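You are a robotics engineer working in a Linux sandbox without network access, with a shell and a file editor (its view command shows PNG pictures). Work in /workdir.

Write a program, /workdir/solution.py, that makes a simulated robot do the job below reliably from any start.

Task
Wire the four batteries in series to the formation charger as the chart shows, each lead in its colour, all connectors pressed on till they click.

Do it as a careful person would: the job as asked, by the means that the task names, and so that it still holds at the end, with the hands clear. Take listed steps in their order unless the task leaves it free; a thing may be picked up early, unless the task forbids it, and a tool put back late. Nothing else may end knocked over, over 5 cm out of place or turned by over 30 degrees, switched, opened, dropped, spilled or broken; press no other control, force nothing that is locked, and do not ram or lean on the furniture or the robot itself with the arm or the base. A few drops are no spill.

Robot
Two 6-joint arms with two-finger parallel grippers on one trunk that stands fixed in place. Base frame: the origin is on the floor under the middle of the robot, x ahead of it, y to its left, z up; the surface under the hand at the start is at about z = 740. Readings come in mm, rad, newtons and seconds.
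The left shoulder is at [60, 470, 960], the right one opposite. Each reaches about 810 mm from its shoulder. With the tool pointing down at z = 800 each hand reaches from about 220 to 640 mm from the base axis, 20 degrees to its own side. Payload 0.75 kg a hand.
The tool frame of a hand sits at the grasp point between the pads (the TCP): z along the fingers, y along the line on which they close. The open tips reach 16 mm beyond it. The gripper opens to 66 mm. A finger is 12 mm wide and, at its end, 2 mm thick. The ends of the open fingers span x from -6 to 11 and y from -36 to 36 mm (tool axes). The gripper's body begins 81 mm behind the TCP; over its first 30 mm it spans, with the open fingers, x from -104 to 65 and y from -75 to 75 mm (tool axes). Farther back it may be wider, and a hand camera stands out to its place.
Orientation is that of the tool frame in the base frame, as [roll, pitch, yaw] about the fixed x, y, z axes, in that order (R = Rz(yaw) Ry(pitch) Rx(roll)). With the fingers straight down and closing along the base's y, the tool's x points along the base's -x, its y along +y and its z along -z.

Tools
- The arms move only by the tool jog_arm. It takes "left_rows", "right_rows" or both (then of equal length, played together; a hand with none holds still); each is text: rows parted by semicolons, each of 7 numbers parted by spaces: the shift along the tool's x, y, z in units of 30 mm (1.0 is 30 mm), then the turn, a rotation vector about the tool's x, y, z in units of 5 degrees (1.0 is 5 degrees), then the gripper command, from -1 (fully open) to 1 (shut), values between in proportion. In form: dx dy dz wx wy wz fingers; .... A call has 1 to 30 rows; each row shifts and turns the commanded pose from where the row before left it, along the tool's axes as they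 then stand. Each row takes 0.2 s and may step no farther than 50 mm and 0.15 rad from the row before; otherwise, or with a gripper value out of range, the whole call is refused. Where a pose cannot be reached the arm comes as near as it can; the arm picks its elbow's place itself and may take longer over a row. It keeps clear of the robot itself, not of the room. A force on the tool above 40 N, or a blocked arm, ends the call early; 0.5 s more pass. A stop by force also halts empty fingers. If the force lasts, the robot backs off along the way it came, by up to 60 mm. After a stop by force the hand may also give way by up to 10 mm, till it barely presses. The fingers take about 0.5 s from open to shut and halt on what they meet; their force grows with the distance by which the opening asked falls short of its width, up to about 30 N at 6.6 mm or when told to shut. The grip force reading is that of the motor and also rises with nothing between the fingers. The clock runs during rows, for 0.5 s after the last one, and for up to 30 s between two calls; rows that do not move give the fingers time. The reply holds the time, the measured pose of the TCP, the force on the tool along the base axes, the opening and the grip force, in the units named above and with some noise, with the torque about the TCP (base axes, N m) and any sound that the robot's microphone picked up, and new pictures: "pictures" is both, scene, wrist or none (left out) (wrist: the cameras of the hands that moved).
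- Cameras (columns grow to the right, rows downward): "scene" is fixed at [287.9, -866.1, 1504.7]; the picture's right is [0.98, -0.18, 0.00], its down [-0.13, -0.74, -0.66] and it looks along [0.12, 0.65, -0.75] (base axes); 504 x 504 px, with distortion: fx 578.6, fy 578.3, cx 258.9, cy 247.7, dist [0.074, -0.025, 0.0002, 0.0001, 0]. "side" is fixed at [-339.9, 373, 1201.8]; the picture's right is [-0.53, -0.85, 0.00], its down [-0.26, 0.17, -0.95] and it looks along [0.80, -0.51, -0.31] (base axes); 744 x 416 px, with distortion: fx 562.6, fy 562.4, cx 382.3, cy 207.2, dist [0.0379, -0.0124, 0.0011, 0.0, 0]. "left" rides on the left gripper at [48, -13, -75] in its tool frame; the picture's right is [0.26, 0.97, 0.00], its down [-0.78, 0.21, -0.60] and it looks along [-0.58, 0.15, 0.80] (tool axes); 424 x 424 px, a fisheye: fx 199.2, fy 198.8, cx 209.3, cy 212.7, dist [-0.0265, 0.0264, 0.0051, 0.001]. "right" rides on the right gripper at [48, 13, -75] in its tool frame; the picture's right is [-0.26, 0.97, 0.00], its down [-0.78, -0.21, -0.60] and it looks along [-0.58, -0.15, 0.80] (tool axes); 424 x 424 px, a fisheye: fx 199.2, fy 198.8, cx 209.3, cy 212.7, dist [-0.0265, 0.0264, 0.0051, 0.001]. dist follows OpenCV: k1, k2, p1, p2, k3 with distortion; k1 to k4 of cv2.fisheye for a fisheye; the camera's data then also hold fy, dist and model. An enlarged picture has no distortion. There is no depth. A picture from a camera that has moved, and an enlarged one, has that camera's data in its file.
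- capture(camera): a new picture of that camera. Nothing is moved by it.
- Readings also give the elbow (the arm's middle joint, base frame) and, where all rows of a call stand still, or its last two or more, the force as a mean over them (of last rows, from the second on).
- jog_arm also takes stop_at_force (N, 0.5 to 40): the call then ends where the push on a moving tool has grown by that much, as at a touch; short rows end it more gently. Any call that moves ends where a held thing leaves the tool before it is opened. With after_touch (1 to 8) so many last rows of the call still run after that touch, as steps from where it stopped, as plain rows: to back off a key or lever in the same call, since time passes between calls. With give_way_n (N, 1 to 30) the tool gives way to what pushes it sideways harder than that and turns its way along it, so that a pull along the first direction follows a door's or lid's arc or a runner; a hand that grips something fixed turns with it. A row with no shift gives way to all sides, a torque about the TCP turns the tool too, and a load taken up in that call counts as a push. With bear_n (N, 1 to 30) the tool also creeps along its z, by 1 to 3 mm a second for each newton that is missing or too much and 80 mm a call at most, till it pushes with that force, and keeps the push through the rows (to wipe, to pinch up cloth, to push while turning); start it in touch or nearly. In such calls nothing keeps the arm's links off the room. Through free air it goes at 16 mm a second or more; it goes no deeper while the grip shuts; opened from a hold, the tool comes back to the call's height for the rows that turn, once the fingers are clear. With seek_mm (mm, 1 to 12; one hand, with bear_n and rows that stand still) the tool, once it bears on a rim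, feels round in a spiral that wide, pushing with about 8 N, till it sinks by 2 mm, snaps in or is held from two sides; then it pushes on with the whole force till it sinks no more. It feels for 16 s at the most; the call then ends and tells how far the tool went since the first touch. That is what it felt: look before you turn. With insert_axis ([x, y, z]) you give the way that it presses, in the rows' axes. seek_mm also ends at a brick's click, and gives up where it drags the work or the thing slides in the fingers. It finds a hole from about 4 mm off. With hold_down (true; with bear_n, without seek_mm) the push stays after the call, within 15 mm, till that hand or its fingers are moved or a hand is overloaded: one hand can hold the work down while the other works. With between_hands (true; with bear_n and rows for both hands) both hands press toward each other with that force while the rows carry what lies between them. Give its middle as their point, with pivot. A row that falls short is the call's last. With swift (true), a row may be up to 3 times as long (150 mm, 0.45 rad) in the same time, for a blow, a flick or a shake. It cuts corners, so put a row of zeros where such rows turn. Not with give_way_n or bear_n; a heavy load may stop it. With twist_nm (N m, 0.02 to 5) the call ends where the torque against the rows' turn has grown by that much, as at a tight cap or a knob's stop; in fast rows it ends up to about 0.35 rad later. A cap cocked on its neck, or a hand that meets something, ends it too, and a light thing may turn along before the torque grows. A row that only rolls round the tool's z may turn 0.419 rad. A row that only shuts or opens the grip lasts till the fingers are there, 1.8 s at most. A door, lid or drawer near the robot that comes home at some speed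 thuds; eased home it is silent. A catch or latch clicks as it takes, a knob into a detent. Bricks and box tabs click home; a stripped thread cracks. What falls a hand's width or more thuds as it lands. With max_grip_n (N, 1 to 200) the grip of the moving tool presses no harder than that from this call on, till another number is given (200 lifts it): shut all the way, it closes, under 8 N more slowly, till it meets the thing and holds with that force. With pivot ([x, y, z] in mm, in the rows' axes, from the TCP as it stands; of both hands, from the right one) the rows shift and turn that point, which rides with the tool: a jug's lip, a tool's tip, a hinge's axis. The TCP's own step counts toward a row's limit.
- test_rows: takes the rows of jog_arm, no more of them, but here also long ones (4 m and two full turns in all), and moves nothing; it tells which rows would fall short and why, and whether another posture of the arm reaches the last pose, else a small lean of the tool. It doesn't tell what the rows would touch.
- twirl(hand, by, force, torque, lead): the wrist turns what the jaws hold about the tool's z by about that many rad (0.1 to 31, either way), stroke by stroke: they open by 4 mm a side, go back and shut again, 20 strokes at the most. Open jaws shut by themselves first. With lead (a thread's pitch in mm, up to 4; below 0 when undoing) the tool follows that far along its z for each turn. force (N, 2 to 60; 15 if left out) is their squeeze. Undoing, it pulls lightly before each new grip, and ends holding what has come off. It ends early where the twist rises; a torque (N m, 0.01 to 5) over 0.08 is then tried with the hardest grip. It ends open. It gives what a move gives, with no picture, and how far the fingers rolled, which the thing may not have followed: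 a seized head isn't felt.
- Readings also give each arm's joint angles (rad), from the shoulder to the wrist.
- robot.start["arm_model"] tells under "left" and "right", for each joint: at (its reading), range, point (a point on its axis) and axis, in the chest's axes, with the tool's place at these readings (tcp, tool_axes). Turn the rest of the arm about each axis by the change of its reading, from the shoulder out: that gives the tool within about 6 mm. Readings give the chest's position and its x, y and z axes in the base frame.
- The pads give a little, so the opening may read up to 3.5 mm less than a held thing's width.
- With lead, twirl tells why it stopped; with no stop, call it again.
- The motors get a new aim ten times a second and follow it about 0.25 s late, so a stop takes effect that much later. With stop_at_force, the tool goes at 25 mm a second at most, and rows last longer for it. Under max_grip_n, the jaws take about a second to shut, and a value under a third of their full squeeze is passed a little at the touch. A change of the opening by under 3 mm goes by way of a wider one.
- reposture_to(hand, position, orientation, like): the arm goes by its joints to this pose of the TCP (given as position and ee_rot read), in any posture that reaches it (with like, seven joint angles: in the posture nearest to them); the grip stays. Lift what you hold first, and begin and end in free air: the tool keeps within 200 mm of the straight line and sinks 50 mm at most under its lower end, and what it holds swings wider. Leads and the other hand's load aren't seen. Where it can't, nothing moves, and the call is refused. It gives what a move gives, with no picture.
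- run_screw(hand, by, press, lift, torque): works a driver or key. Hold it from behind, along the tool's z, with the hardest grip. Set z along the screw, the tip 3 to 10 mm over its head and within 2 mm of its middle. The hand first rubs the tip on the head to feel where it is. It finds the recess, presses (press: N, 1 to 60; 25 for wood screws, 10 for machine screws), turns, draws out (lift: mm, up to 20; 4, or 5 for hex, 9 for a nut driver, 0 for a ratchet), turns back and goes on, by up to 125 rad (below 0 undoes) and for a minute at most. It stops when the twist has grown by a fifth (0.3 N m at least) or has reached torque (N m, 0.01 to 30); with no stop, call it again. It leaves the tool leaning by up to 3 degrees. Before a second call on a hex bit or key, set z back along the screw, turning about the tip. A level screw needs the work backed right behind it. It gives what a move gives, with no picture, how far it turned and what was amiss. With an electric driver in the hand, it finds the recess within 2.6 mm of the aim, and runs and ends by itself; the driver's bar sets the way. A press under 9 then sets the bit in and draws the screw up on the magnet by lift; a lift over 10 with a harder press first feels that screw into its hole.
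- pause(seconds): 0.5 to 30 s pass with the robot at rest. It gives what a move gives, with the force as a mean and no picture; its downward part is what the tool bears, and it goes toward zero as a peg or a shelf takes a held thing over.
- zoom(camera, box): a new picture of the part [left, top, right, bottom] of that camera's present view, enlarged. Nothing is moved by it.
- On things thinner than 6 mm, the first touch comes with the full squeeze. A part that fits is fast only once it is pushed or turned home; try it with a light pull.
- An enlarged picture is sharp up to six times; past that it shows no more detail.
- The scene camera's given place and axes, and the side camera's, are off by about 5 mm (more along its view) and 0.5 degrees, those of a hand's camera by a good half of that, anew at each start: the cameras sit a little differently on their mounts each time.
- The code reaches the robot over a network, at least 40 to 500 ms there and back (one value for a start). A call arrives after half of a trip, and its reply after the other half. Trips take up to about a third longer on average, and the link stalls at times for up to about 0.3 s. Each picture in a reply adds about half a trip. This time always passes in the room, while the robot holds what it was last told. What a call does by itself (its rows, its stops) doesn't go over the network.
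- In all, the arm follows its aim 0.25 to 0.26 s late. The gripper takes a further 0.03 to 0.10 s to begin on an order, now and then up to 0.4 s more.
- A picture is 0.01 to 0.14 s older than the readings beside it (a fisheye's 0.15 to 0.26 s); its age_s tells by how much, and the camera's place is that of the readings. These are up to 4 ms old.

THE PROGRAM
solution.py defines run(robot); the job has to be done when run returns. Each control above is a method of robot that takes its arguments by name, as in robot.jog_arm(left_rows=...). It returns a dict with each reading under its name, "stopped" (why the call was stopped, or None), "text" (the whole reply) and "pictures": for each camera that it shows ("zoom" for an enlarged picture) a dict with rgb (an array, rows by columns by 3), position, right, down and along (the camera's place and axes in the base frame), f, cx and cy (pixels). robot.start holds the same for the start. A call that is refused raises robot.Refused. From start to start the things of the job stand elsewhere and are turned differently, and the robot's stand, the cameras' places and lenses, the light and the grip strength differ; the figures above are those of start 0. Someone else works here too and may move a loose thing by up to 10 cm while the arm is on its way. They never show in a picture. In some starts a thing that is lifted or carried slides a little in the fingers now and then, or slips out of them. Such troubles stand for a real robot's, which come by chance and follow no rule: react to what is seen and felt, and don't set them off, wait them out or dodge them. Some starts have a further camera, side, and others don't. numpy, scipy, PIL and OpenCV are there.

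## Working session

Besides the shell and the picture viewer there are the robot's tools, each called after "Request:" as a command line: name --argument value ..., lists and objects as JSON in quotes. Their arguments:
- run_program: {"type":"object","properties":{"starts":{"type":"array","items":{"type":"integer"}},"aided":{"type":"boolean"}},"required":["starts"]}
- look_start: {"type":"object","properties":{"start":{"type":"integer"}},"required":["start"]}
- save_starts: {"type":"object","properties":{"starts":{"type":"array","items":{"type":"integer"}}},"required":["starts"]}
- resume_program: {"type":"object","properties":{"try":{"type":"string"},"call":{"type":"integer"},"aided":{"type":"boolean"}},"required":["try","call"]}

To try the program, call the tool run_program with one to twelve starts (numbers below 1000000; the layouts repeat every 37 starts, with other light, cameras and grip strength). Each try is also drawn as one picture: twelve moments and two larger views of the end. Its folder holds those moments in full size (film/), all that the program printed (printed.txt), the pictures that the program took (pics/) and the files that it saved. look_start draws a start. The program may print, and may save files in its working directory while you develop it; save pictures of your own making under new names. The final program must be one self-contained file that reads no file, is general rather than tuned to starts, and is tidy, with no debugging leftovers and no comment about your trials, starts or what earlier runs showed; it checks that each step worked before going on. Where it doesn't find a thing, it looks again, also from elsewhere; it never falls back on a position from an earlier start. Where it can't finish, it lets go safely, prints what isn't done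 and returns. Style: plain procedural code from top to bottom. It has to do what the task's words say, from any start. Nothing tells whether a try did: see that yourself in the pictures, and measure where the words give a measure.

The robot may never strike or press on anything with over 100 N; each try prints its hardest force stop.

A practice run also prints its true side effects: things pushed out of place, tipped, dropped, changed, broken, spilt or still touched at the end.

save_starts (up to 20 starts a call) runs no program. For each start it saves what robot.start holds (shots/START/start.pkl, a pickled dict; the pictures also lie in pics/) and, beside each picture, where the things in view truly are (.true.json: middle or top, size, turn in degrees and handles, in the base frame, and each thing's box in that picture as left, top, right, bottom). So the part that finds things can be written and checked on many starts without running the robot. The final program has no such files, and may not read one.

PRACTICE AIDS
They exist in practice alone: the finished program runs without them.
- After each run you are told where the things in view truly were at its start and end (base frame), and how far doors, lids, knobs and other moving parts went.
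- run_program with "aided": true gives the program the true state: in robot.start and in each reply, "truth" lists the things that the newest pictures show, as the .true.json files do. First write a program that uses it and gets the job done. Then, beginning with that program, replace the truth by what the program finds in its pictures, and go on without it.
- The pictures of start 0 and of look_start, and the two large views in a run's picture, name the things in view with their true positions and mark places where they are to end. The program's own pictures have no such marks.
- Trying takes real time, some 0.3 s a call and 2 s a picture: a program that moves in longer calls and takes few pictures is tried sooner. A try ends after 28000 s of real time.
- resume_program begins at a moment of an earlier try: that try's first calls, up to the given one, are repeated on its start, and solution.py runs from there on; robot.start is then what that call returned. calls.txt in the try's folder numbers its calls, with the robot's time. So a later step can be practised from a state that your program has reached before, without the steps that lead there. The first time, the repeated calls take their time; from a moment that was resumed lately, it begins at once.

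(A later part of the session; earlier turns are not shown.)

Request:
run_program --starts '[0,1,2,3,5,6,8,9,10,11,13,14]' --aided true

```text
start 0: the program ran to its end; ended at 513 s after 326 calls; force stops 0; side effects: none; picture: runs/020_start0/film.png
truly, at the start (base frame, mm): red lead middle [507.0, 180.0, 768.0]; red connector middle [438.0, 232.0, 756.0], turned 63.0 degrees; red connector middle [540.0, 55.0, 756.0], turned 117.0 degrees; black lead middle [363.0, -355.0, 749.0]; black connector middle [274.0, -423.0, 756.0], turned 53.0 degrees; black connector middle [479.0, -379.0, 756.0], turned 169.0 degrees; black lead middle [379.0, -419.0, 749.0]; black connector middle [284.0, -479.0, 756.0], turned 112.0 degrees; black connector middle [489.0, -431.0, 756.0], turned 91.0 degrees; black lead middle [370.0, -541.0, 752.0]; black connector middle [499.0, -565.0, 756.0], turned -162.0 degrees; black connector middle [286.0, -539.0, 756.0], turned 123.0 degrees; blue lead middle [549.0, 257.0, 752.0]; blue connector middle [467.0, 180.0, 756.0], turned 15.0 degrees; blue connector middle [505.0, 326.0, 756.0], turned 8.0 degrees; wiring chart middle [732.0, -81.0, 873.0], turned -78.0 degrees
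truly, at the end (base frame, mm): red lead middle [463.0, 1.0, 832.0]; red connector middle [363.0, -26.0, 847.0], turned 80.0 degrees; red connector middle [546.0, 27.0, 751.0], turned -147.0 degrees; black lead middle [418.0, -281.0, 841.0]; black connector middle [486.0, -275.0, 847.0], turned -87.0 degrees; black connector middle [327.0, -265.0, 786.0], turned 26.0 degrees; black lead middle [379.0, -419.0, 749.0]; black connector middle [284.0, -479.0, 756.0], turned 112.0 degrees; black connector middle [489.0, -431.0, 756.0], turned 91.0 degrees; black lead middle [370.0, -541.0, 752.0]; black connector middle [499.0, -565.0, 756.0], turned -162.0 degrees; black connector middle [286.0, -539.0, 756.0], turned 123.0 degrees; blue lead middle [549.0, 257.0, 752.0]; blue connector middle [467.0, 180.0, 756.0], turned 15.0 degrees; blue connector middle [505.0, 326.0, 756.0], turned 8.0 degrees; wiring chart middle [732.0, -81.0, 873.0], turned -78.0 degrees

start 1: the program ran to its end; ended at 417 s after 188 calls; force stops 0; side effects: none; picture: runs/020_start1/film.png
truly, at the start (base frame, mm): red lead middle [583.0, 346.0, 765.0]; red connector middle [598.0, 467.0, 756.0], turned -142.0 degrees; red connector middle [635.0, 279.0, 756.0], turned -128.0 degrees; black lead middle [302.0, -28.0, 749.0]; black connector middle [350.0, 34.0, 756.0], turned 145.0 degrees; black connector middle [321.0, -62.0, 756.0], turned -77.0 degrees; black lead middle [442.0, -330.0, 759.0]; black connector middle [332.0, -327.0, 756.0], turned -95.0 degrees; black connector middle [540.0, -279.0, 756.0], turned -61.0 degrees; black lead middle [410.0, -365.0, 755.0]; black connector middle [322.0, -385.0, 756.0], turned -179.0 degrees; black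 connector middle [529.0, -341.0, 756.0], turned 146.0 degrees; blue lead middle [482.0, 418.0, 749.0]; blue connector middle [387.0, 361.0, 756.0], turned 83.0 degrees; blue connector middle [569.0, 371.0, 757.0], turned 84.0 degrees
truly, at the end (base frame, mm): red lead middle [576.0, 349.0, 765.0]; red connector middle [563.0, 475.0, 757.0], turned -118.0 degrees; red connector middle [631.0, 280.0, 757.0], turned -134.0 degrees; black lead middle [368.0, -74.0, 801.0]; black connector middle [345.0, 13.0, 751.0], turned -102.0 degrees; black connector middle [413.0, -124.0, 847.0], turned 122.0 degrees; black lead middle [442.0, -330.0, 759.0]; black connector middle [332.0, -327.0, 756.0], turned -95.0 degrees; black connector middle [540.0, -279.0, 756.0], turned -61.0 degrees; black lead middle [410.0, -365.0, 755.0]; black connector middle [322.0, -385.0, 756.0], turned -179.0 degrees; black connector middle [529.0, -341.0, 756.0], turned 146.0 degrees; blue lead middle [483.0, 420.0, 749.0]; blue connector middle [387.0, 361.0, 756.0], turned 80.0 degrees; blue connector middle [567.0, 373.0, 757.0], turned 83.0 degrees; red-tipped plate group middle [665.0, 700.0, 873.0], turned 0.0 degrees

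start 2: the program ran to its end; ended at 380 s after 186 calls; force stops 0; side effects: none; picture: runs/020_start2/film.png
truly, at the start (base frame, mm): red lead middle [501.0, 306.0, 758.0]; red connector middle [476.0, 234.0, 756.0], turned 4.0 degrees; red connector middle [449.0, 298.0, 756.0], turned 101.0 degrees; black lead middle [512.0, -487.0, 749.0]; black connector middle [557.0, -378.0, 756.0], turned -65.0 degrees; black connector middle [435.0, -522.0, 756.0], turned -77.0 degrees; black lead middle [602.0, -442.0, 753.0]; black connector middle [667.0, -341.0, 756.0], turned 170.0 degrees; black connector middle [542.0, -520.0, 756.0], turned -66.0 degrees; black lead middle [365.0, -502.0, 754.0]; black connector middle [277.0, -532.0, 756.0], turned 157.0 degrees; black connector middle [487.0, -483.0, 756.0], turned -128.0 degrees; blue lead middle [374.0, 238.0, 758.0]; blue connector middle [283.0, 222.0, 756.0], turned -105.0 degrees; blue connector middle [489.0, 266.0, 756.0], turned 131.0 degrees; knurled thumb nut middle [350.0, -640.0, 750.0], turned -90.0 degrees
truly, at the end (base frame, mm): red lead middle [458.0, 142.0, 833.0]; red connector middle [477.0, 198.0, 751.0], turned 2.0 degrees; red connector middle [363.0, 70.0, 847.0], turned 51.0 degrees; black lead middle [462.0, -306.0, 807.0]; black connector middle [522.0, -370.0, 751.0], turned 96.0 degrees; black connector middle [362.0, -274.0, 847.0], turned -46.0 degrees; black lead middle [602.0, -442.0, 753.0]; black connector middle [667.0, -341.0, 756.0], turned 170.0 degrees; black connector middle [542.0, -520.0, 756.0], turned -66.0 degrees; black lead middle [365.0, -502.0, 754.0]; black connector middle [277.0, -532.0, 756.0], turned 157.0 degrees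; black connector middle [487.0, -483.0, 756.0], turned -128.0 degrees; blue lead middle [374.0, 237.0, 757.0]; blue connector middle [283.0, 222.0, 756.0], turned -104.0 degrees; blue connector middle [490.0, 266.0, 756.0], turned 133.0 degrees; knurled thumb nut middle [350.0, -640.0, 750.0], turned -90.0 degrees

start 3: the program ran to its end; ended at 420 s after 205 calls; force stops 0; side effects: none; picture: runs/020_start3/film.png
truly, at the start (base frame, mm): red lead middle [408.0, 333.0, 756.0]; red connector middle [324.0, 316.0, 756.0], turned 166.0 degrees; red connector middle [529.0, 361.0, 756.0], turned -113.0 degrees; black lead middle [388.0, -249.0, 749.0]; black connector middle [331.0, -278.0, 756.0], turned -174.0 degrees; black connector middle [461.0, -190.0, 756.0], turned -48.0 degrees; black lead middle [434.0, -283.0, 749.0]; black connector middle [334.0, -328.0, 756.0], turned 34.0 degrees; black connector middle [538.0, -283.0, 756.0], turned -138.0 degrees; black lead middle [551.0, -127.0, 802.0]; black connector middle [567.0, -171.0, 757.0], turned 177.0 degrees; black connector middle [590.0, -129.0, 757.0], turned 80.0 degrees; blue lead middle [450.0, 423.0, 756.0]; blue connector middle [335.0, 371.0, 756.0], turned 57.0 degrees; blue connector middle [541.0, 416.0, 756.0], turned -8.0 degrees
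truly, at the end (base frame, mm): red lead middle [316.0, 230.0, 778.0]; red connector middle [271.0, 228.0, 676.0], turned 95.0 degrees; red connector middle [413.0, 220.0, 848.0], turned -150.0 degrees; black lead middle [388.0, -249.0, 749.0]; black connector middle [331.0, -278.0, 756.0], turned -174.0 degrees; black connector middle [461.0, -190.0, 756.0], turned -48.0 degrees; black lead middle [434.0, -283.0, 749.0]; black connector middle [334.0, -328.0, 756.0], turned 34.0 degrees; black connector middle [538.0, -283.0, 756.0], turned -138.0 degrees; black lead middle [551.0, -127.0, 802.0]; black connector middle [567.0, -171.0, 757.0], turned 177.0 degrees; black connector middle [590.0, -129.0, 757.0], turned 80.0 degrees; blue lead middle [449.0, 419.0, 757.0]; blue connector middle [323.0, 375.0, 756.0], turned 41.0 degrees; blue connector middle [542.0, 418.0, 757.0], turned 9.0 degrees; knurled thumb nut middle [400.0, -490.0, 750.0], turned -90.0 degrees

start 5: the program ran to its end; ended at 416 s after 218 calls; force stops 0; side effects: form plug0a is still touched; picture: runs/020_start5/film.png
truly, at the start (base frame, mm): red lead middle [612.0, 135.0, 756.0]; red connector middle [606.0, 6.0, 756.0], turned 121.0 degrees; black lead middle [398.0, -345.0, 753.0]; black connector middle [324.0, -374.0, 756.0], turned -172.0 degrees; black connector middle [529.0, -329.0, 757.0], turned -153.0 degrees; black lead middle [401.0, -540.0, 752.0]; black connector middle [345.0, -439.0, 756.0], turned -92.0 degrees; black connector middle [491.0, -526.0, 756.0], turned -109.0 degrees; black lead middle [371.0, -335.0, 755.0]; black connector middle [310.0, -223.0, 756.0], turned -61.0 degrees; black connector middle [431.0, -342.0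, 756.0], turned -83.0 degrees; blue lead middle [456.0, 287.0, 750.0]; blue connector middle [334.0, 271.0, 756.0], turned 48.0 degrees
truly, at the end (base frame, mm): red lead middle [596.0, 118.0, 756.0]; red connector middle [632.0, 204.0, 767.0], turned -72.0 degrees; red connector middle [606.0, 4.0, 756.0], turned 136.0 degrees; black lead middle [399.0, -341.0, 753.0]; black connector middle [326.0, -373.0, 756.0], turned -178.0 degrees; black connector middle [529.0, -329.0, 756.0], turned -158.0 degrees; black lead middle [401.0, -540.0, 752.0]; black connector middle [345.0, -439.0, 756.0], turned -92.0 degrees; black connector middle [491.0, -526.0, 756.0], turned -109.0 degrees; black lead middle [471.0, -270.0, 803.0]; black connector middle [537.0, -224.0, 847.0], turned -62.0 degrees; black connector middle [433.0, -334.0, 757.0], turned 133.0 degrees; blue lead middle [456.0, 287.0, 750.0]; blue connector middle [334.0, 271.0, 756.0], turned 48.0 degrees; blue connector middle [539.0, 317.0, 756.0], turned -63.0 degrees; wiring chart middle [846.0, -29.0, 873.0], turned -86.0 degrees
  r = _umath_linalg.det(a, signature=signature)

start 6: the program ran to its end; ended at 449 s after 209 calls; force stops 0; side effects: none; picture: runs/020_start6/film.png
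truly, at the start (base frame, mm): red lead middle [362.0, 324.0, 748.0]; red connector middle [275.0, 317.0, 756.0], turned -73.0 degrees; red connector middle [478.0, 361.0, 756.0], turned -143.0 degrees; black lead middle [542.0, -281.0, 751.0]; black connector middle [595.0, -229.0, 756.0], turned 112.0 degrees; black connector middle [514.0, -371.0, 756.0], turned -68.0 degrees; black lead middle [500.0, -259.0, 755.0]; black connector middle [583.0, -341.0, 756.0], turned -154.0 degrees; black connector middle [438.0, -198.0, 756.0], turned 105.0 degrees; black lead middle [417.0, -413.0, 748.0]; black connector middle [456.0, -419.0, 756.0], turned 25.0 degrees; black connector middle [314.0, -412.0, 756.0], turned -61.0 degrees; blue lead middle [495.0, 457.0, 750.0]; blue connector middle [495.0, 347.0, 756.0], turned 72.0 degrees; blue connector middle [544.0, 456.0, 756.0], turned 115.0 degrees; wiring chart middle [741.0, 36.0, 873.0], turned -78.0 degrees
truly, at the end (base frame, mm): red lead middle [406.0, 295.0, 820.0]; red connector middle [363.0, 220.0, 847.0], turned 96.0 degrees; red connector middle [468.0, 370.0, 751.0], turned -115.0 degrees; black lead middle [542.0, -281.0, 751.0]; black connector middle [595.0, -229.0, 756.0], turned 112.0 degrees; black connector middle [514.0, -371.0, 756.0], turned -68.0 degrees; black lead middle [396.0, -201.0, 802.0]; black connector middle [363.0, -124.0, 847.0], turned -56.0 degrees; black connector middle [451.0, -235.0, 751.0], turned 46.0 degrees; black lead middle [417.0, -413.0, 748.0]; black connector middle [456.0, -419.0, 756.0], turned 25.0 degrees; black connector middle [314.0, -412.0, 756.0], turned -61.0 degrees; blue lead middle [484.0, 454.0, 752.0]; blue connector middle [466.0,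 343.0, 751.0], turned 90.0 degrees; blue connector middle [544.0, 456.0, 757.0], turned 115.0 degrees; knurled thumb nut middle [350.0, -490.0, 750.0], turned -90.0 degrees

start 8: the program ran to its end; ended at 700 s after 431 calls; force stops 0; side effects: none; picture: runs/020_start8/film.png
truly, at the start (base frame, mm): red lead middle [375.0, 334.0, 758.0]; red connector middle [263.0, 325.0, 756.0], turned -84.0 degrees; red connector middle [472.0, 360.0, 756.0], turned 22.0 degrees; black lead middle [368.0, -237.0, 752.0]; black connector middle [274.0, -272.0, 756.0], turned -164.0 degrees; black connector middle [476.0, -231.0, 756.0], turned 92.0 degrees; black lead middle [404.0, -372.0, 765.0]; black connector middle [411.0, -423.0, 756.0], turned -160.0 degrees; black connector middle [445.0, -390.0, 756.0], turned 43.0 degrees; black lead middle [368.0, -360.0, 748.0]; black connector middle [274.0, -383.0, 756.0], turned -42.0 degrees; black connector middle [479.0, -339.0, 756.0], turned -156.0 degrees; blue lead middle [384.0, 394.0, 753.0]; blue connector middle [283.0, 369.0, 756.0], turned 120.0 degrees; blue connector middle [490.0, 417.0, 756.0], turned -71.0 degrees
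truly, at the end (base frame, mm): red lead middle [322.0, 207.0, 811.0]; red connector middle [249.0, 202.0, 751.0], turned 19.0 degrees; red connector middle [363.0, 124.0, 847.0], turned 106.0 degrees; black lead middle [554.0, -107.0, 755.0]; black connector middle [609.0, -63.0, 753.0], turned -49.0 degrees; black connector middle [539.0, -206.0, 751.0], turned 123.0 degrees; black lead middle [404.0, -372.0, 765.0]; black connector middle [411.0, -423.0, 756.0], turned -160.0 degrees; black connector middle [445.0, -390.0, 756.0], turned 43.0 degrees; black lead middle [368.0, -360.0, 748.0]; black connector middle [274.0, -383.0, 756.0], turned -42.0 degrees; black connector middle [479.0, -339.0, 756.0], turned -156.0 degrees; blue lead middle [384.0, 394.0, 753.0]; blue connector middle [283.0, 370.0, 756.0], turned 119.0 degrees; blue connector middle [490.0, 417.0, 756.0], turned -72.0 degrees; knurled thumb nut middle [350.0, -490.0, 750.0], turned -90.0 degrees

start 9: the program ran to its end; ended at 464 s after 264 calls; force stops 0; side effects: none; picture: runs/020_start9/film.png
truly, at the start (base frame, mm): red lead middle [662.0, 220.0, 750.0]; red connector middle [607.0, 210.0, 756.0], turned -81.0 degrees; red connector middle [660.0, 235.0, 756.0], turned 99.0 degrees; black lead middle [347.0, -430.0, 753.0]; black connector middle [274.0, -474.0, 756.0], turned 148.0 degrees; black connector middle [479.0, -429.0, 756.0], turned 154.0 degrees; black lead middle [360.0, -460.0, 750.0]; black connector middle [368.0, -487.0, 756.0], turned 153.0 degrees; black connector middle [376.0, -551.0, 756.0], turned 83.0 degrees; black lead middle [512.0, -504.0, 753.0]; black connector middle [520.0, -603.0, 756.0], turned -150.0 degrees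; black connector middle [506.0, -392.0, 756.0], turned 0.0 degrees; blue lead middle [376.0, 206.0, 749.0]; blue connector middle [284.0, 171.0, 756.0], turned 77.0 degrees; blue connector middle [488.0, 216.0, 756.0], turned -128.0 degrees
truly, at the end (base frame, mm): red lead middle [447.0, 100.0, 828.0]; red connector middle [362.0, 20.0, 847.0], turned 42.0 degrees; red connector middle [535.0, 119.0, 751.0], turned 179.0 degrees; black lead middle [487.0, -330.0, 827.0]; black connector middle [455.0, -299.0, 838.0], turned 92.0 degrees; black connector middle [475.0, -419.0, 751.0], turned 56.0 degrees; black lead middle [360.0, -460.0, 750.0]; black connector middle [368.0, -487.0, 756.0], turned 153.0 degrees; black connector middle [376.0, -551.0, 756.0], turned 83.0 degrees; black lead middle [512.0, -503.0, 753.0]; black connector middle [520.0, -603.0, 756.0], turned -150.0 degrees; black connector middle [506.0, -392.0, 756.0], turned -1.0 degrees; blue lead middle [376.0, 206.0, 749.0]; blue connector middle [284.0, 171.0, 756.0], turned 77.0 degrees; blue connector middle [488.0, 216.0, 756.0], turned -128.0 degrees; knurled thumb nut middle [350.0, -690.0, 750.0], turned -90.0 degrees

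start 10: the program ran to its end; ended at 494 s after 251 calls; force stops 0; side effects: none; picture: runs/020_start10/film.png
truly, at the start (base frame, mm): red lead middle [421.0, 268.0, 749.0]; red connector middle [324.0, 217.0, 756.0], turned 4.0 degrees; red connector middle [529.0, 261.0, 756.0], turned -172.0 degrees; black lead middle [448.0, -333.0, 752.0]; black connector middle [324.0, -373.0, 756.0], turned 13.0 degrees; black connector middle [529.0, -329.0, 756.0], turned -62.0 degrees; black lead middle [447.0, -374.0, 753.0]; black connector middle [334.0, -429.0, 756.0], turned 72.0 degrees; black connector middle [539.0, -384.0, 756.0], turned 64.0 degrees; black lead middle [448.0, -476.0, 749.0]; black connector middle [324.0, -483.0, 756.0], turned -8.0 degrees; black connector middle [528.0, -440.0, 756.0], turned -87.0 degrees; blue lead middle [458.0, 314.0, 751.0]; blue connector middle [334.0, 271.0, 756.0], turned -4.0 degrees; blue connector middle [539.0, 315.0, 756.0], turned 67.0 degrees
truly, at the end (base frame, mm): red lead middle [351.0, 192.0, 828.0]; red connector middle [301.0, 204.0, 751.0], turned -68.0 degrees; red connector middle [412.0, 121.0, 848.0], turned 157.0 degrees; black lead middle [551.0, -276.0, 800.0]; black connector middle [536.0, -222.0, 848.0], turned -82.0 degrees; black connector middle [531.0, -288.0, 751.0], turned -96.0 degrees; black lead middle [429.0, -335.0, 753.0]; black connector middle [339.0, -424.0, 756.0], turned 86.0 degrees; black connector middle [517.0, -314.0, 758.0], turned 81.0 degrees; black lead middle [448.0, -476.0, 749.0]; black connector middle [324.0, -483.0, 756.0], turned -8.0 degrees; black connector middle [528.0, -440.0, 756.0], turned -87.0 degrees; blue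 lead middle [459.0, 326.0, 750.0]; blue connector middle [336.0, 277.0, 756.0], turned 10.0 degrees; knurled thumb nut middle [400.0, -590.0, 750.0], turned -90.0 degrees; knurled thumb nut middle [400.0, -655.0, 750.0], turned -90.0 degrees

start 11: the program ran to its end; ended at 561 s after 279 calls; force stops 0; side effects: none; picture: runs/020_start11/film.png
truly, at the start (base frame, mm): red lead middle [470.0, 281.0, 749.0]; red connector middle [374.0, 217.0, 756.0], turned 25.0 degrees; red connector middle [579.0, 261.0, 756.0], turned 162.0 degrees; black lead middle [483.0, -334.0, 758.0]; black connector middle [375.0, -374.0, 756.0], turned 98.0 degrees; black connector middle [579.0, -328.0, 756.0], turned 3.0 degrees; black lead middle [495.0, -415.0, 757.0]; black connector middle [383.0, -428.0, 756.0], turned -81.0 degrees; black connector middle [588.0, -383.0, 756.0], turned 15.0 degrees; black lead middle [459.0, -435.0, 760.0]; black connector middle [375.0, -485.0, 756.0], turned 145.0 degrees; black connector middle [579.0, -439.0, 756.0], turned 111.0 degrees; blue lead middle [487.0, 294.0, 755.0]; blue connector middle [384.0, 271.0, 756.0], turned -72.0 degrees; blue connector middle [589.0, 316.0, 756.0], turned 107.0 degrees; knurled thumb nut middle [450.0, -590.0, 750.0], turned -90.0 degrees
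truly, at the end (base frame, mm): red lead middle [506.0, 231.0, 812.0]; red connector middle [463.0, 120.0, 847.0], turned 64.0 degrees; red connector middle [592.0, 280.0, 751.0], turned 175.0 degrees; black lead middle [599.0, -225.0, 807.0]; black connector middle [566.0, -215.0, 838.0], turned 123.0 degrees; black connector middle [610.0, -287.0, 757.0], turned -148.0 degrees; black lead middle [495.0, -415.0, 757.0]; black connector middle [383.0, -428.0, 756.0], turned -81.0 degrees; black connector middle [588.0, -383.0, 756.0], turned 15.0 degrees; black lead middle [459.0, -435.0, 760.0]; black connector middle [375.0, -485.0, 756.0], turned 145.0 degrees; black connector middle [579.0, -439.0, 756.0], turned 111.0 degrees; blue lead middle [486.0, 328.0, 754.0]; blue connector middle [377.0, 300.0, 756.0], turned -53.0 degrees; blue connector middle [578.0, 324.0, 756.0], turned 76.0 degrees; wiring chart middle [765.0, -85.0, 873.0], turned -101.0 degrees

start 13: the program ran to its end; ended at 438 s after 243 calls; force stops 1, the hardest at 40 N; side effects: none; picture: runs/020_start13/film.png
truly, at the start (base frame, mm): red lead middle [466.0, 239.0, 755.0]; red connector middle [374.0, 217.0, 756.0], turned -116.0 degrees; red connector middle [579.0, 260.0, 756.0], turned 112.0 degrees; black lead middle [481.0, -377.0, 749.0]; black connector middle [549.0, -463.0, 756.0], turned 121.0 degrees; black connector middle [530.0, -302.0, 756.0], turned -153.0 degrees; black lead middle [478.0, -441.0, 750.0]; black connector middle [384.0, -428.0, 756.0], turned -105.0 degrees; black connector middle [589.0, -383.0, 756.0], turned -112.0 degrees; black lead middle [675.0, -489.0, 788.0]; black connector middle [696.0, -465.0, 756.0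], turned -30.0 degrees; black connector middle [653.0, -485.0, 756.0], turned 167.0 degrees; blue lead middle [595.0, 256.0, 755.0]; blue connector middle [509.0, 245.0, 756.0], turned 142.0 degrees; blue connector middle [717.0, 202.0, 756.0], turned 134.0 degrees; knurled thumb nut middle [450.0, -590.0, 750.0], turned -90.0 degrees
truly, at the end (base frame, mm): red lead middle [503.0, 187.0, 822.0]; red connector middle [463.0, 120.0, 847.0], turned 59.0 degrees; red connector middle [541.0, 234.0, 751.0], turned 48.0 degrees; black lead middle [520.0, -243.0, 835.0]; black connector middle [600.0, -177.0, 838.0], turned -96.0 degrees; black connector middle [503.0, -281.0, 751.0], turned 148.0 degrees; black lead middle [476.0, -441.0, 750.0]; black connector middle [384.0, -428.0, 756.0], turned -106.0 degrees; black connector middle [589.0, -384.0, 756.0], turned -116.0 degrees; black lead middle [675.0, -489.0, 788.0]; black connector middle [696.0, -465.0, 756.0], turned -30.0 degrees; black connector middle [653.0, -485.0, 756.0], turned 167.0 degrees; blue lead middle [596.0, 256.0, 754.0]; blue connector middle [512.0, 243.0, 756.0], turned 147.0 degrees; blue connector middle [717.0, 202.0, 756.0], turned 134.0 degrees; knurled thumb nut middle [450.0, -590.0, 750.0], turned -90.0 degrees

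start 14: the program ran to its end; ended at 236 s after 92 calls; force stops 0; side effects: none; picture: runs/020_start14/film.png
truly, at the start (base frame, mm): red lead middle [320.0, 124.0, 754.0]; red connector middle [354.0, 38.0, 756.0], turned -109.0 degrees; red connector middle [319.0, 217.0, 756.0], turned 133.0 degrees; black lead middle [452.0, -324.0, 750.0]; black connector middle [362.0, -319.0, 756.0], turned 0.0 degrees; black connector middle [501.0, -402.0, 756.0], turned 158.0 degrees; black lead middle [439.0, -371.0, 751.0]; black connector middle [334.0, -429.0, 756.0], turned 85.0 degrees; black connector middle [538.0, -384.0, 756.0], turned 81.0 degrees; black lead middle [610.0, -398.0, 770.0]; black connector middle [552.0, -401.0, 756.0], turned 174.0 degrees; black connector middle [672.0, -450.0, 756.0], turned 29.0 degrees; blue lead middle [437.0, 265.0, 758.0]; blue connector middle [334.0, 273.0, 756.0], turned -115.0 degrees; blue connector middle [539.0, 316.0, 756.0], turned -70.0 degrees
truly, at the end (base frame, mm): red lead middle [320.0, 124.0, 754.0]; red connector middle [354.0, 38.0, 756.0], turned -109.0 degrees; red connector middle [319.0, 217.0, 756.0], turned 133.0 degrees; black lead middle [452.0, -324.0, 750.0]; black connector middle [362.0, -319.0, 756.0], turned 0.0 degrees; black connector middle [501.0, -402.0, 756.0], turned 158.0 degrees; black lead middle [439.0, -371.0, 751.0]; black connector middle [334.0, -429.0, 756.0], turned 85.0 degrees; black connector middle [538.0, -384.0, 756.0], turned 81.0 degrees; black lead middle [610.0, -398.0, 770.0]; black connector middle [552.0, -401.0, 756.0], turned 174.0 degrees; black connector middle [672.0, -450.0, 756.0], turned 29.0 degrees; blue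 lead middle [437.0, 265.0, 758.0]; blue connector middle [334.0, 273.0, 756.0], turned -115.0 degrees; blue connector middle [539.0, 316.0, 756.0], turned -70.0 degrees; wiring chart middle [779.0, -91.0, 873.0], turned -99.0 degrees
```

```bash
cd /workdir; ls; ls src; wc -l src/*.py; ls runs | tail -20
```

```text
build.sh
cal18.pkl
cal18p.pkl
caldata.pkl
calobs.pkl
cam.py
core.py
data17_18.pkl
data17_33.pkl
exp.py
fake.py
fixes.json
kin.py
lib0.py
m1.py
m10.py
m11.py
m12.py
m13.py
m14.py
m15.py
m16.py
m17.py
m18.py
m19.py
m2.py
m20.py
m21.py
m22.py
m23.py
m24.py
m25.py
m26.py
m27.py
m28.py
m29.py
m3.py
m30.py
m4.py
m5.py
m6.py
m7.py
m8.py
m9.py
mont.py
n1.py
n2.py
n3.py
n4.py
n5.py
n6.py
n7.py
pics
runs
sheet.py
shots
solution.py
src
src_v1
start0
tr.py
view
a_base.py
b_air.py
b_cal.py
c_see.py
d_plan.py
dev.py
e_act.py
exp.py
f_job.py
hooks.py
z_run.py
  367 src/a_base.py
  124 src/b_air.py
  146 src/b_cal.py
  349 src/c_see.py
  191 src/d_plan.py
   27 src/dev.py
  225 src/e_act.py
  140 src/exp.py
   79 src/f_job.py
  111 src/hooks.py
   22 src/z_run.py
 1781 total
018_start3
018_start4
018_start5
018_start6
018_start7
018_start8
018_start9
019_start4
020_start0
020_start1
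020_start10
020_start11
020_start13
020_start14
020_start2
020_start3
020_start5
020_start6
020_start8
020_start9
```

```bash
cd /workdir; cat src/a_base.py
```

```text
"""Wires four batteries in series to the formation charger.

Each arm first calibrates itself on the batteries' yellow vent caps. Then the program looks for the
connectors, picks them up one by one, presses each on its post till it clicks and checks the result.
Lengths are in mm and angles in rad; a pose is a 4 x 4 matrix.
"""
from types import SimpleNamespace as Record

import cv2
import numpy as np
from scipy.optimize import least_squares
from scipy.spatial import cKDTree
from scipy.spatial.transform import Rotation

TABLE = 740.0

# The battery tray and the charger, in their own frame: its origin is on the floor under the tray's middle.
CAPS = np.array([(x, side * (31.3 + 19.5 * k), 829.2) for x in (-23, 23) for side in (-1, 1) for k in range(6)])
POSTS = {'A+': (-62, 124), 'A-': (-62, 36), 'B+': (-62, -36), 'B-': (-62, -124), 'C+': (62, -124),
         'C-': (62, -36), 'D+': (62, 36), 'D-': (62, 124), 'charger+': (-62, 220), 'charger-': (62, 220)}
POST_TOP, POST_FOOT, SEAT = 843.0, 828.5, 830.0
LINKS = [Record(colour=colour, posts=posts, outward=np.radians(outward)) for colour, posts, outward in (
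    ('black', ('C-', 'D+'), 0), ('black', ('A-', 'B+'), 180), ('black', ('B-', 'C+'), -90),
    ('blue', ('D-', 'charger-'), 0), ('red', ('charger+', 'A+'), 180))]
LOOKOUTS = {'right': [(-110, -170), (0, -200), (120, -170), (170, -340), (20, -370), (-120, -340)],
            'left': [(-115, 250), (-110, 410), (0, 335), (90, 420), (120, 250)],
            'strips': [(-120, -30), (-120, 130), (140, 130), (140, -30)]}
BLOCKS = [((-97, -162, TABLE), (97, 162, 777)), ((-84, -136, TABLE), (84, 136, 826)),
          ((-30, -150, TABLE), (30, 150, 831)), ((-98, 186, TABLE), (98, 314, 827))]
FLATS = [(x, y, 826.0) for x in (-58, 58) for y in (-80, 80)] + [(x, y, 827.0) for x, y in ((0, 220), (-50, 280), (50, 280))]
BENCH = (-188, -470), (420, 485)
NEIGHBOURS = [((-200, -900, 0), (500, -474, 775)), ((70, -900, 0), (500, -520, 870)), ((240, -1100, 0), (500, -595, 1010)),
              ((-200, 540, 0), (500, 900, 770)), ((-200, 600, 0), (500, 1000, 900))]

# A connector, in its own frame: z runs from the mouth to the top, x along the boot that holds the cable.
RADIUS, HEIGHT, BOOT_LEVEL, BOOT_RADIUS, BOOT_END = 11.0, 33.0, 20.0, 3.6, 21.0
CABLE_ROOT, CABLE_LENGTH, CABLE_RADIUS = 18.0, 220.0, 2.3
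COLOURS = ('black', 'red', 'blue')

# The arms
JOINT_LOW = np.array([-2.95, -1.70, 0.42, -2.95, 0.25, -2.95])
JOINT_HIGH = np.array([2.95, 1.21, 2.90, 2.95, 2.10, 2.95])
UPPER_ARM, FOREARM, HAND = np.array([60.0, 0.0, 300.0]), 300.0, 199.7
JOINT_SAG = np.array([0.0, -0.015, -0.007, 0.0, 0.0, 0.0])
JOINT_PLAY = np.array([0.003, 0.012, 0.007, 0.001, 0.002, 0.003])
JOINT_STIFFNESS = np.array([76e3, 275e3, 300e3, 50e3, 115e3, 30e3])
DOWN = np.diag([-1.0, 1.0, -1.0])
UP = np.array([0.0, 0.0, 1.0])
FULL_OPENING, PICK_OPENING = 66.0, 31.0
PINCH, TOP_PINCH = np.array([2.9, 0.0, 12.7]), 30.2
RIGHTING_FORCE = 7.0
HEADINGS = np.radians(np.arange(0, 360, 7.5))
FINGER_DEPTHS = [0, 4, 9, 15, 22, 32, 43, 55, 68, 80]

world = Record(robot=None, reply=None, arms=[], fixture=None, matches=[], chart=None, chart_width=None, loose=[], plugged={},
               failed_grasps=[], set_down=[], clicks=0)


# ---------------------------------------------------------------- geometry

def unit(v):
    return v / (np.linalg.norm(v, axis=-1, keepdims=True) + 1e-12)


def norm(v):
    return np.linalg.norm(v, axis=-1)


def turn(axis, angle):
    """Rotation matrices about the x, y or z axis (0, 1, 2)."""
    angle = np.asarray(angle, float)
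    i, j = (axis + 1) % 3, (axis + 2) % 3
    R = np.zeros(angle.shape + (3, 3))
    R[..., axis, axis] = 1
    R[..., i, i] = R[..., j, j] = np.cos(angle)
    R[..., j, i] = np.sin(angle)
    R[..., i, j] = -np.sin(angle)
    return R


def pose(p=(0, 0, 0), R=np.eye(3)):
    p, R = np.asarray(p, float), np.asarray(R, float)
    T = np.zeros(np.broadcast_shapes(p.shape[:-1], R.shape[:-2]) + (4, 4))
    T[..., :3, :3], T[..., :3, 3], T[..., 3, 3] = R, p, 1
    return T


def inverse(T):
    R = np.swapaxes(T[..., :3, :3], -1, -2)
    return pose(-(R @ T[..., :3, 3:])[..., 0], R)


def nudge(x):
    """The pose that a shift and a rotation vector make."""
    return pose(x[:3], Rotation.from_rotvec(x[3:6]).as_matrix())


def place(T, points):
    """Points of T's frame, given in the outer frame."""
    points = np.asarray(points, float)
    if points.ndim == 1:
        return T[..., :3, :3] @ points + T[..., :3, 3]
    return points @ np.swapaxes(T[..., :3, :3], -1, -2) + T[..., None, :3, 3]


def shifted(T, shift):
    return pose(T[..., :3, 3] + shift, T[..., :3, :3])


def shifted_to(points, z):
    return np.concatenate([points[..., :2], np.full(points.shape[:-1] + (1,), float(z))], -1)


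def combinations(*values):
    return [v.ravel() for v in np.meshgrid(*values, indexing='ij')]


# ---------------------------------------------------------------- kinematics

def chain(arm, q):
    """The elbow's and the wrist's place and the tool's pose at these joint angles."""
    upper = turn(2, arm.side * q[..., 0]) @ turn(1, q[..., 1])
    fore = upper @ turn(1, q[..., 2])
    R = fore @ turn(2, arm.side * q[..., 3]) @ turn(1, q[..., 4]) @ turn(2, arm.side * q[..., 5])
    elbow = arm.shoulder + upper @ UPPER_ARM
    wrist = elbow + FOREARM * fore[..., 2]
    return elbow, wrist, pose(wrist + HAND * R[..., 2], R)


def forward(arm, q):
    return chain(arm, q)[2]


def solve(arm, T):
    """Joint angles for a tool pose; NaN where it is out of reach."""
    w = T[..., :3, 3] - HAND * T[..., :3, 2] - arm.shoulder
    upper, bend = norm(UPPER_ARM), np.arctan2(UPPER_ARM[0], UPPER_ARM[2])
    azimuth = np.arctan2(w[..., 1], w[..., 0])
    cosine = (norm(w) ** 2 - upper ** 2 - FOREARM ** 2) / (2 * upper * FOREARM)
    elbow = np.arccos(np.where(abs(cosine) <= 1, cosine, np.nan))
    lift = np.arctan2(norm(w[..., :2]), w[..., 2]) - np.arctan2(FOREARM * np.sin(elbow), upper + FOREARM * np.cos(elbow))
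    M = np.swapaxes(turn(2, azimuth) @ turn(1, lift + elbow), -1, -2) @ T[..., :3, :3]
    return np.stack([arm.side * azimuth, lift - bend, elbow + bend, arm.side * np.arctan2(M[..., 1, 2], M[..., 0, 2]),
                     np.arccos(np.clip(M[..., 2, 2], -1, 1)), arm.side * np.arctan2(M[..., 2, 1], -M[..., 2, 0])], -1)


def slack(arm, q):
    """How far the joints are from their limits; negative where a pose can't be taken."""
    read = q - arm.offset
    return np.nan_to_num(np.minimum(read - JOINT_LOW, JOINT_HIGH - read).min(-1), nan=-1.0)


def jacobian(arm, q):
    T, moved = forward(arm, q), forward(arm, q + 1e-5 * np.eye(6))
    spin = Rotation.from_matrix(moved[:, :3, :3] @ T[:3, :3].T).as_rotvec()
    return np.hstack([moved[:, :3, 3] - T[:3, 3], spin]).T / 1e-5


def sag(arm, q):
    """How far the motors' aim has to lead for the arm's weight."""
    return JOINT_SAG


def new_arm(name, start):
    side = -1 if name == 'left' else 1
    right, along = unit(np.array([-0.256 * side, 0.9667, 0])), unit(np.array([-0.5768, -0.1527 * side, 0.8025]))
    down = unit(np.cross(along, right))
    mount = pose((48.2, 12.7 * side, -75), np.column_stack([np.cross(down, along), down, along]))
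    shoulder = np.add(start['chest position'], start['arm_model'][name]['point'][1]).round()
    return Record(name=name, side=side, shoulder=shoulder, mount=mount, mount_error=np.zeros(6), offset=np.zeros(6),
                  read=None, aim=None, way=np.zeros(6), lead=np.zeros(6), play=JOINT_PLAY.copy(), opening=FULL_OPENING,
                  optics=None, parked=False, table_colour=np.array([157.0, 175.0, 152.0]))


def joints(arm):
    """The true joint angles."""
    return arm.read + arm.offset


def tool(arm):
    return forward(arm, joints(arm))


# ---------------------------------------------------------------- motion

def note(reply):
    """Takes in the readings of a reply."""
    world.reply = reply
    world.clicks += 'snap' in str(reply.get('heard'))
    for arm in world.arms:
        R = Rotation.from_euler('xyz', reply[arm.name + '_ee_rot']).as_matrix()
        given = np.delete(reply[arm.name + '_joint angles'], 2)
        q = solve(arm, pose(reply[arm.name + '_position'], R))
        arm.read = q if np.all(abs(q - given) < 0.03) else given
    return reply


def resume(arm):
    """Sets the commanded pose anew, to where the arm stands."""
    reply = world.reply
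    arm.aim, arm.way, arm.lead = arm.read, np.zeros(6), np.zeros(6)
    try:
        note(world.robot.reposture_to(hand=arm.name, position=reply[arm.name + '_position'], orientation=reply[arm.name + '_ee_rot'],
                                      like=reply[arm.name + '_joint angles']))
    except world.robot.Refused:
        arm.aim = arm.read + sag(arm, arm.read)


def send(arm, aims, rest=1):
    """Jogs through these motor aims, one a row; tells whether all rows ran."""
    fingers, arm.parked = f'{1 - 2 * arm.opening / FULL_OPENING:.3f}', False
    rows, T = [], forward(arm, arm.aim)
    for aim in aims:
        step = inverse(T) @ forward(arm, aim)
        spin = Rotation.from_matrix(step[:3, :3]).as_rotvec()
        parts = int(max(norm(step[:3, 3]) / 48, norm(spin) / 0.145)) + 1
        for part in range(parts):
            shift = Rotation.from_rotvec(-spin * part / parts).apply(step[:3, 3]) / parts
            rows.append(' '.join(f'{v:.5f}' for v in [*shift / 30, *np.degrees(spin / parts) / 5]) + ' ' + fingers)
        T, arm.aim = T @ step, aim
    rows += ['0 0 0 0 0 0 ' + fingers] * rest
    for first in range(0, len(rows), 30):
        if note(world.robot.jog_arm(**{arm.name + '_rows': ';'.join(rows[first:first + 30])}))['stopped']:
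            arm.aim, arm.way, arm.lead = arm.read, np.zeros(6), np.zeros(6)
            return False
    return True


def follow(arm, path, speed=35.0, rest=1, force=None):
    """Moves along a path of true joint angles at `speed` mm a row, with the aim ahead by the joints' sag and friction.

    A move in touch with something gives the `force` to bear down with; a move in free air teaches how far ahead to aim.
    """
    path, way = np.vstack([joints(arm), path]), arm.way
    T = forward(arm, path)
    spin = Rotation.from_matrix(np.swapaxes(T[:-1, :3, :3], 1, 2) @ T[1:, :3, :3]).magnitude()
    length = np.maximum(np.maximum(norm(np.diff(T[:, :3, 3], axis=0)) / speed, spin / 0.13), abs(np.diff(path, axis=0)).max(1) / 0.15)
    length = np.concatenate([[0], np.cumsum(length + 1e-9)])
    marks = np.linspace(0, length[-1], int(length[-1]) + 2)
    path = np.column_stack([np.interp(marks, length, column) for column in path.T])
    push = -jacobian(arm, path[-1])[2] * force / JOINT_STIFFNESS if force else 0
    aims = []
    for step, q in zip(np.diff(path, axis=0), path[1:]):
        arm.way = np.where(abs(step) > 0.0003, np.sign(step), arm.way)
        aims.append(q - arm.offset + sag(arm, q) + arm.lead + arm.way * arm.play + push)
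    if not send(arm, aims, rest):
        return False
    if force is None:
        if abs(path[-1] - path[0]).max() < 0.1:
            change = 0.3 * (arm.way * way < 0) * arm.way * np.clip(path[-1] - joints(arm), -0.01, 0.01)
            arm.play = np.clip(arm.play + change, 0.3 * JOINT_PLAY, 2.5 * JOINT_PLAY)
        arm.lead = arm.aim - arm.read - sag(arm, joints(arm)) - arm.way * arm.play
        if abs(arm.lead).max() > 0.06:
            resume(arm)
    return True


def straight(arm, goal):
    """The joint path on which the tool goes straight to the pose `goal`."""
    start = tool(arm)
    spin = Rotation.from_matrix(start[:3, :3].T @ goal[:3, :3]).as_rotvec()
    part = np.linspace(0, 1, int(max(norm(goal[:3, 3] - start[:3, 3]) / 8, norm(spin) / 0.05)) + 2)[1:, None]
    return solve(arm, pose(start[:3, 3] + part * (goal[:3, 3] - start[:3, 3]), start[:3, :3] @ Rotation.from_rotvec(part * spin).as_matrix()))


def glide(arm, goal, speed=12.0, rest=1, force=None):
    path = straight(arm, goal)
    if slack(arm, path).min() < -0.09 or abs(np.diff(np.vstack([joints(arm), path]), axis=0)).max() > 0.5:
        return False
    return follow(arm, path, speed, rest, force)


def creep(arm, goal, point, force=None):
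    """A fine step to `goal`, exact for a point of the tool; the wrist spares the stickier joints a change of direction."""
    q, now, weight = joints(arm), tool(arm), np.array([1, 1, 0.6, 40, 40, 40])
    J = jacobian(arm, q)
    J[:3] += np.cross(J[3:].T, now[:3, :3] @ point).T
    error = weight * np.append(place(goal, point) - place(now, point), Rotation.from_matrix(goal[:3, :3] @ now[:3, :3].T).as_rotvec())
    J = weight[:, None] * J
    steps = [np.linalg.solve((J * free).T @ (J * free) + 30 * np.eye(6), (J * free).T @ error)
             for free in np.column_stack(combinations([1, 0], [1, 0], [1, 0], [1], [1], [1]))]
    costs = [norm(J @ step - error) + 0.35 * norm(J[:3] * arm.play * (step * arm.way < -0.0003)).sum() for step in steps]
    return follow(arm, [q + steps[np.argmin(costs)]], 4.0, 1, force)


def settle(arm, goal, point, tolerance):
    """Corrects what the friction has left of the way to `goal`; tells how far off a point of the tool still is."""
    for tries_left in range(4, -1, -1):
        error = norm((place(tool(arm), point) - place(goal, point)) * (1, 1, 0.5))
        if error < tolerance or not tries_left or not creep(arm, goal, point):
            return error


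def grip(arm, opening, rest=2):
    arm.opening = opening
    send(arm, [], rest)
    return world.reply[arm.name + '_width']


# ---------------------------------------------------------------- cameras

def picture_of(arm, picture):
    """A picture of the hand's camera, with the joint angles and the opening at which it was taken."""
    axes = Rotation.from_matrix(np.column_stack([picture[k] for k in ('right', 'down', 'along')])).as_matrix()
    view = Record(arm=arm, rgb=np.asarray(picture['rgb']), read=arm.read, width=world.reply[arm.name + '_width'],
                  lens=inverse(forward(arm, arm.read) @ arm.mount) @ pose(picture['position'], axes),
                  focal=np.array([picture['f'], picture.get('fy', picture['f'])]), middle=np.array([picture['cx'], picture['cy']]) - 0.5,
                  fisheye=np.array(picture['dist']) if picture.get('model') == 'fisheye' else None)
    aim_view(view)
    return view


def aim_view(view):
    view.tool = forward(view.arm, view.read + view.arm.offset)
    view.pose = view.tool @ view.arm.mount @ nudge(view.arm.mount_error) @ view.lens


def capture(arm):
    view = picture_of(arm, world.robot.capture(camera=arm.name)['pictures'][arm.name])
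    arm.optics = view
    return view


def close_up(arm, target, radius):
    """An enlarged picture of the ball of this radius round `target`."""
    local = place(inverse(tool(arm) @ arm.mount @ nudge(arm.mount_error)), target)
    size = np.array(arm.optics.rgb.shape[1::-1])
    half = np.clip(arm.optics.focal[0] * radius / norm(local), 36, 120)
    middle = np.clip(pixels(arm.optics, local), half, size - half)
    box = [int(v) for v in (*(middle - half), *(middle + half))]
    return classify(picture_of(arm, world.robot.zoom(camera=arm.name, box=box)['pictures']['zoom']))


def bent(view, angle):
    k, square = view.fisheye, angle * angle
    return angle * (1 + square * (k[0] + square * (k[1] + square * (k[2] + square * k[3]))))


def pixels(view, local):
    """Where points given in the camera's axes lie in the picture."""
    if view.fisheye is None:
        return local[..., :2] / np.maximum(local[..., 2:], 1e-3) * view.focal + view.middle
    radius = norm(local[..., :2]) + 1e-9
    return local[..., :2] * (bent(view, np.arctan2(radius, local[..., 2])) / radius)[..., None] * view.focal + view.middle


def project(view, points):
    return pixels(view, (points - view.pose[:3, 3]) @ view.pose[:3, :3])


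def rays(view, uv):
    """The directions, in the base frame, in which these pixels look."""
    xy = (np.asarray(uv, float) - view.middle) / view.focal
    if view.fisheye is None:
        local = unit(np.concatenate([xy, np.ones_like(xy[..., :1])], -1))
    else:
        angles = np.linspace(0, 1.6, 400)
        angle = np.interp(norm(xy), bent(view, angles), angles)[..., None]
        local = np.concatenate([unit(xy) * np.sin(angle), np.cos(angle)], -1)
    return local @ view.pose[:3, :3].T


def on_level(view, uv, z):
    direction = rays(view, uv)
    return view.pose[:3, 3] + direction * ((z - view.pose[2, 3]) / np.minimum(direction[..., 2], -1e-3))[..., None]
```

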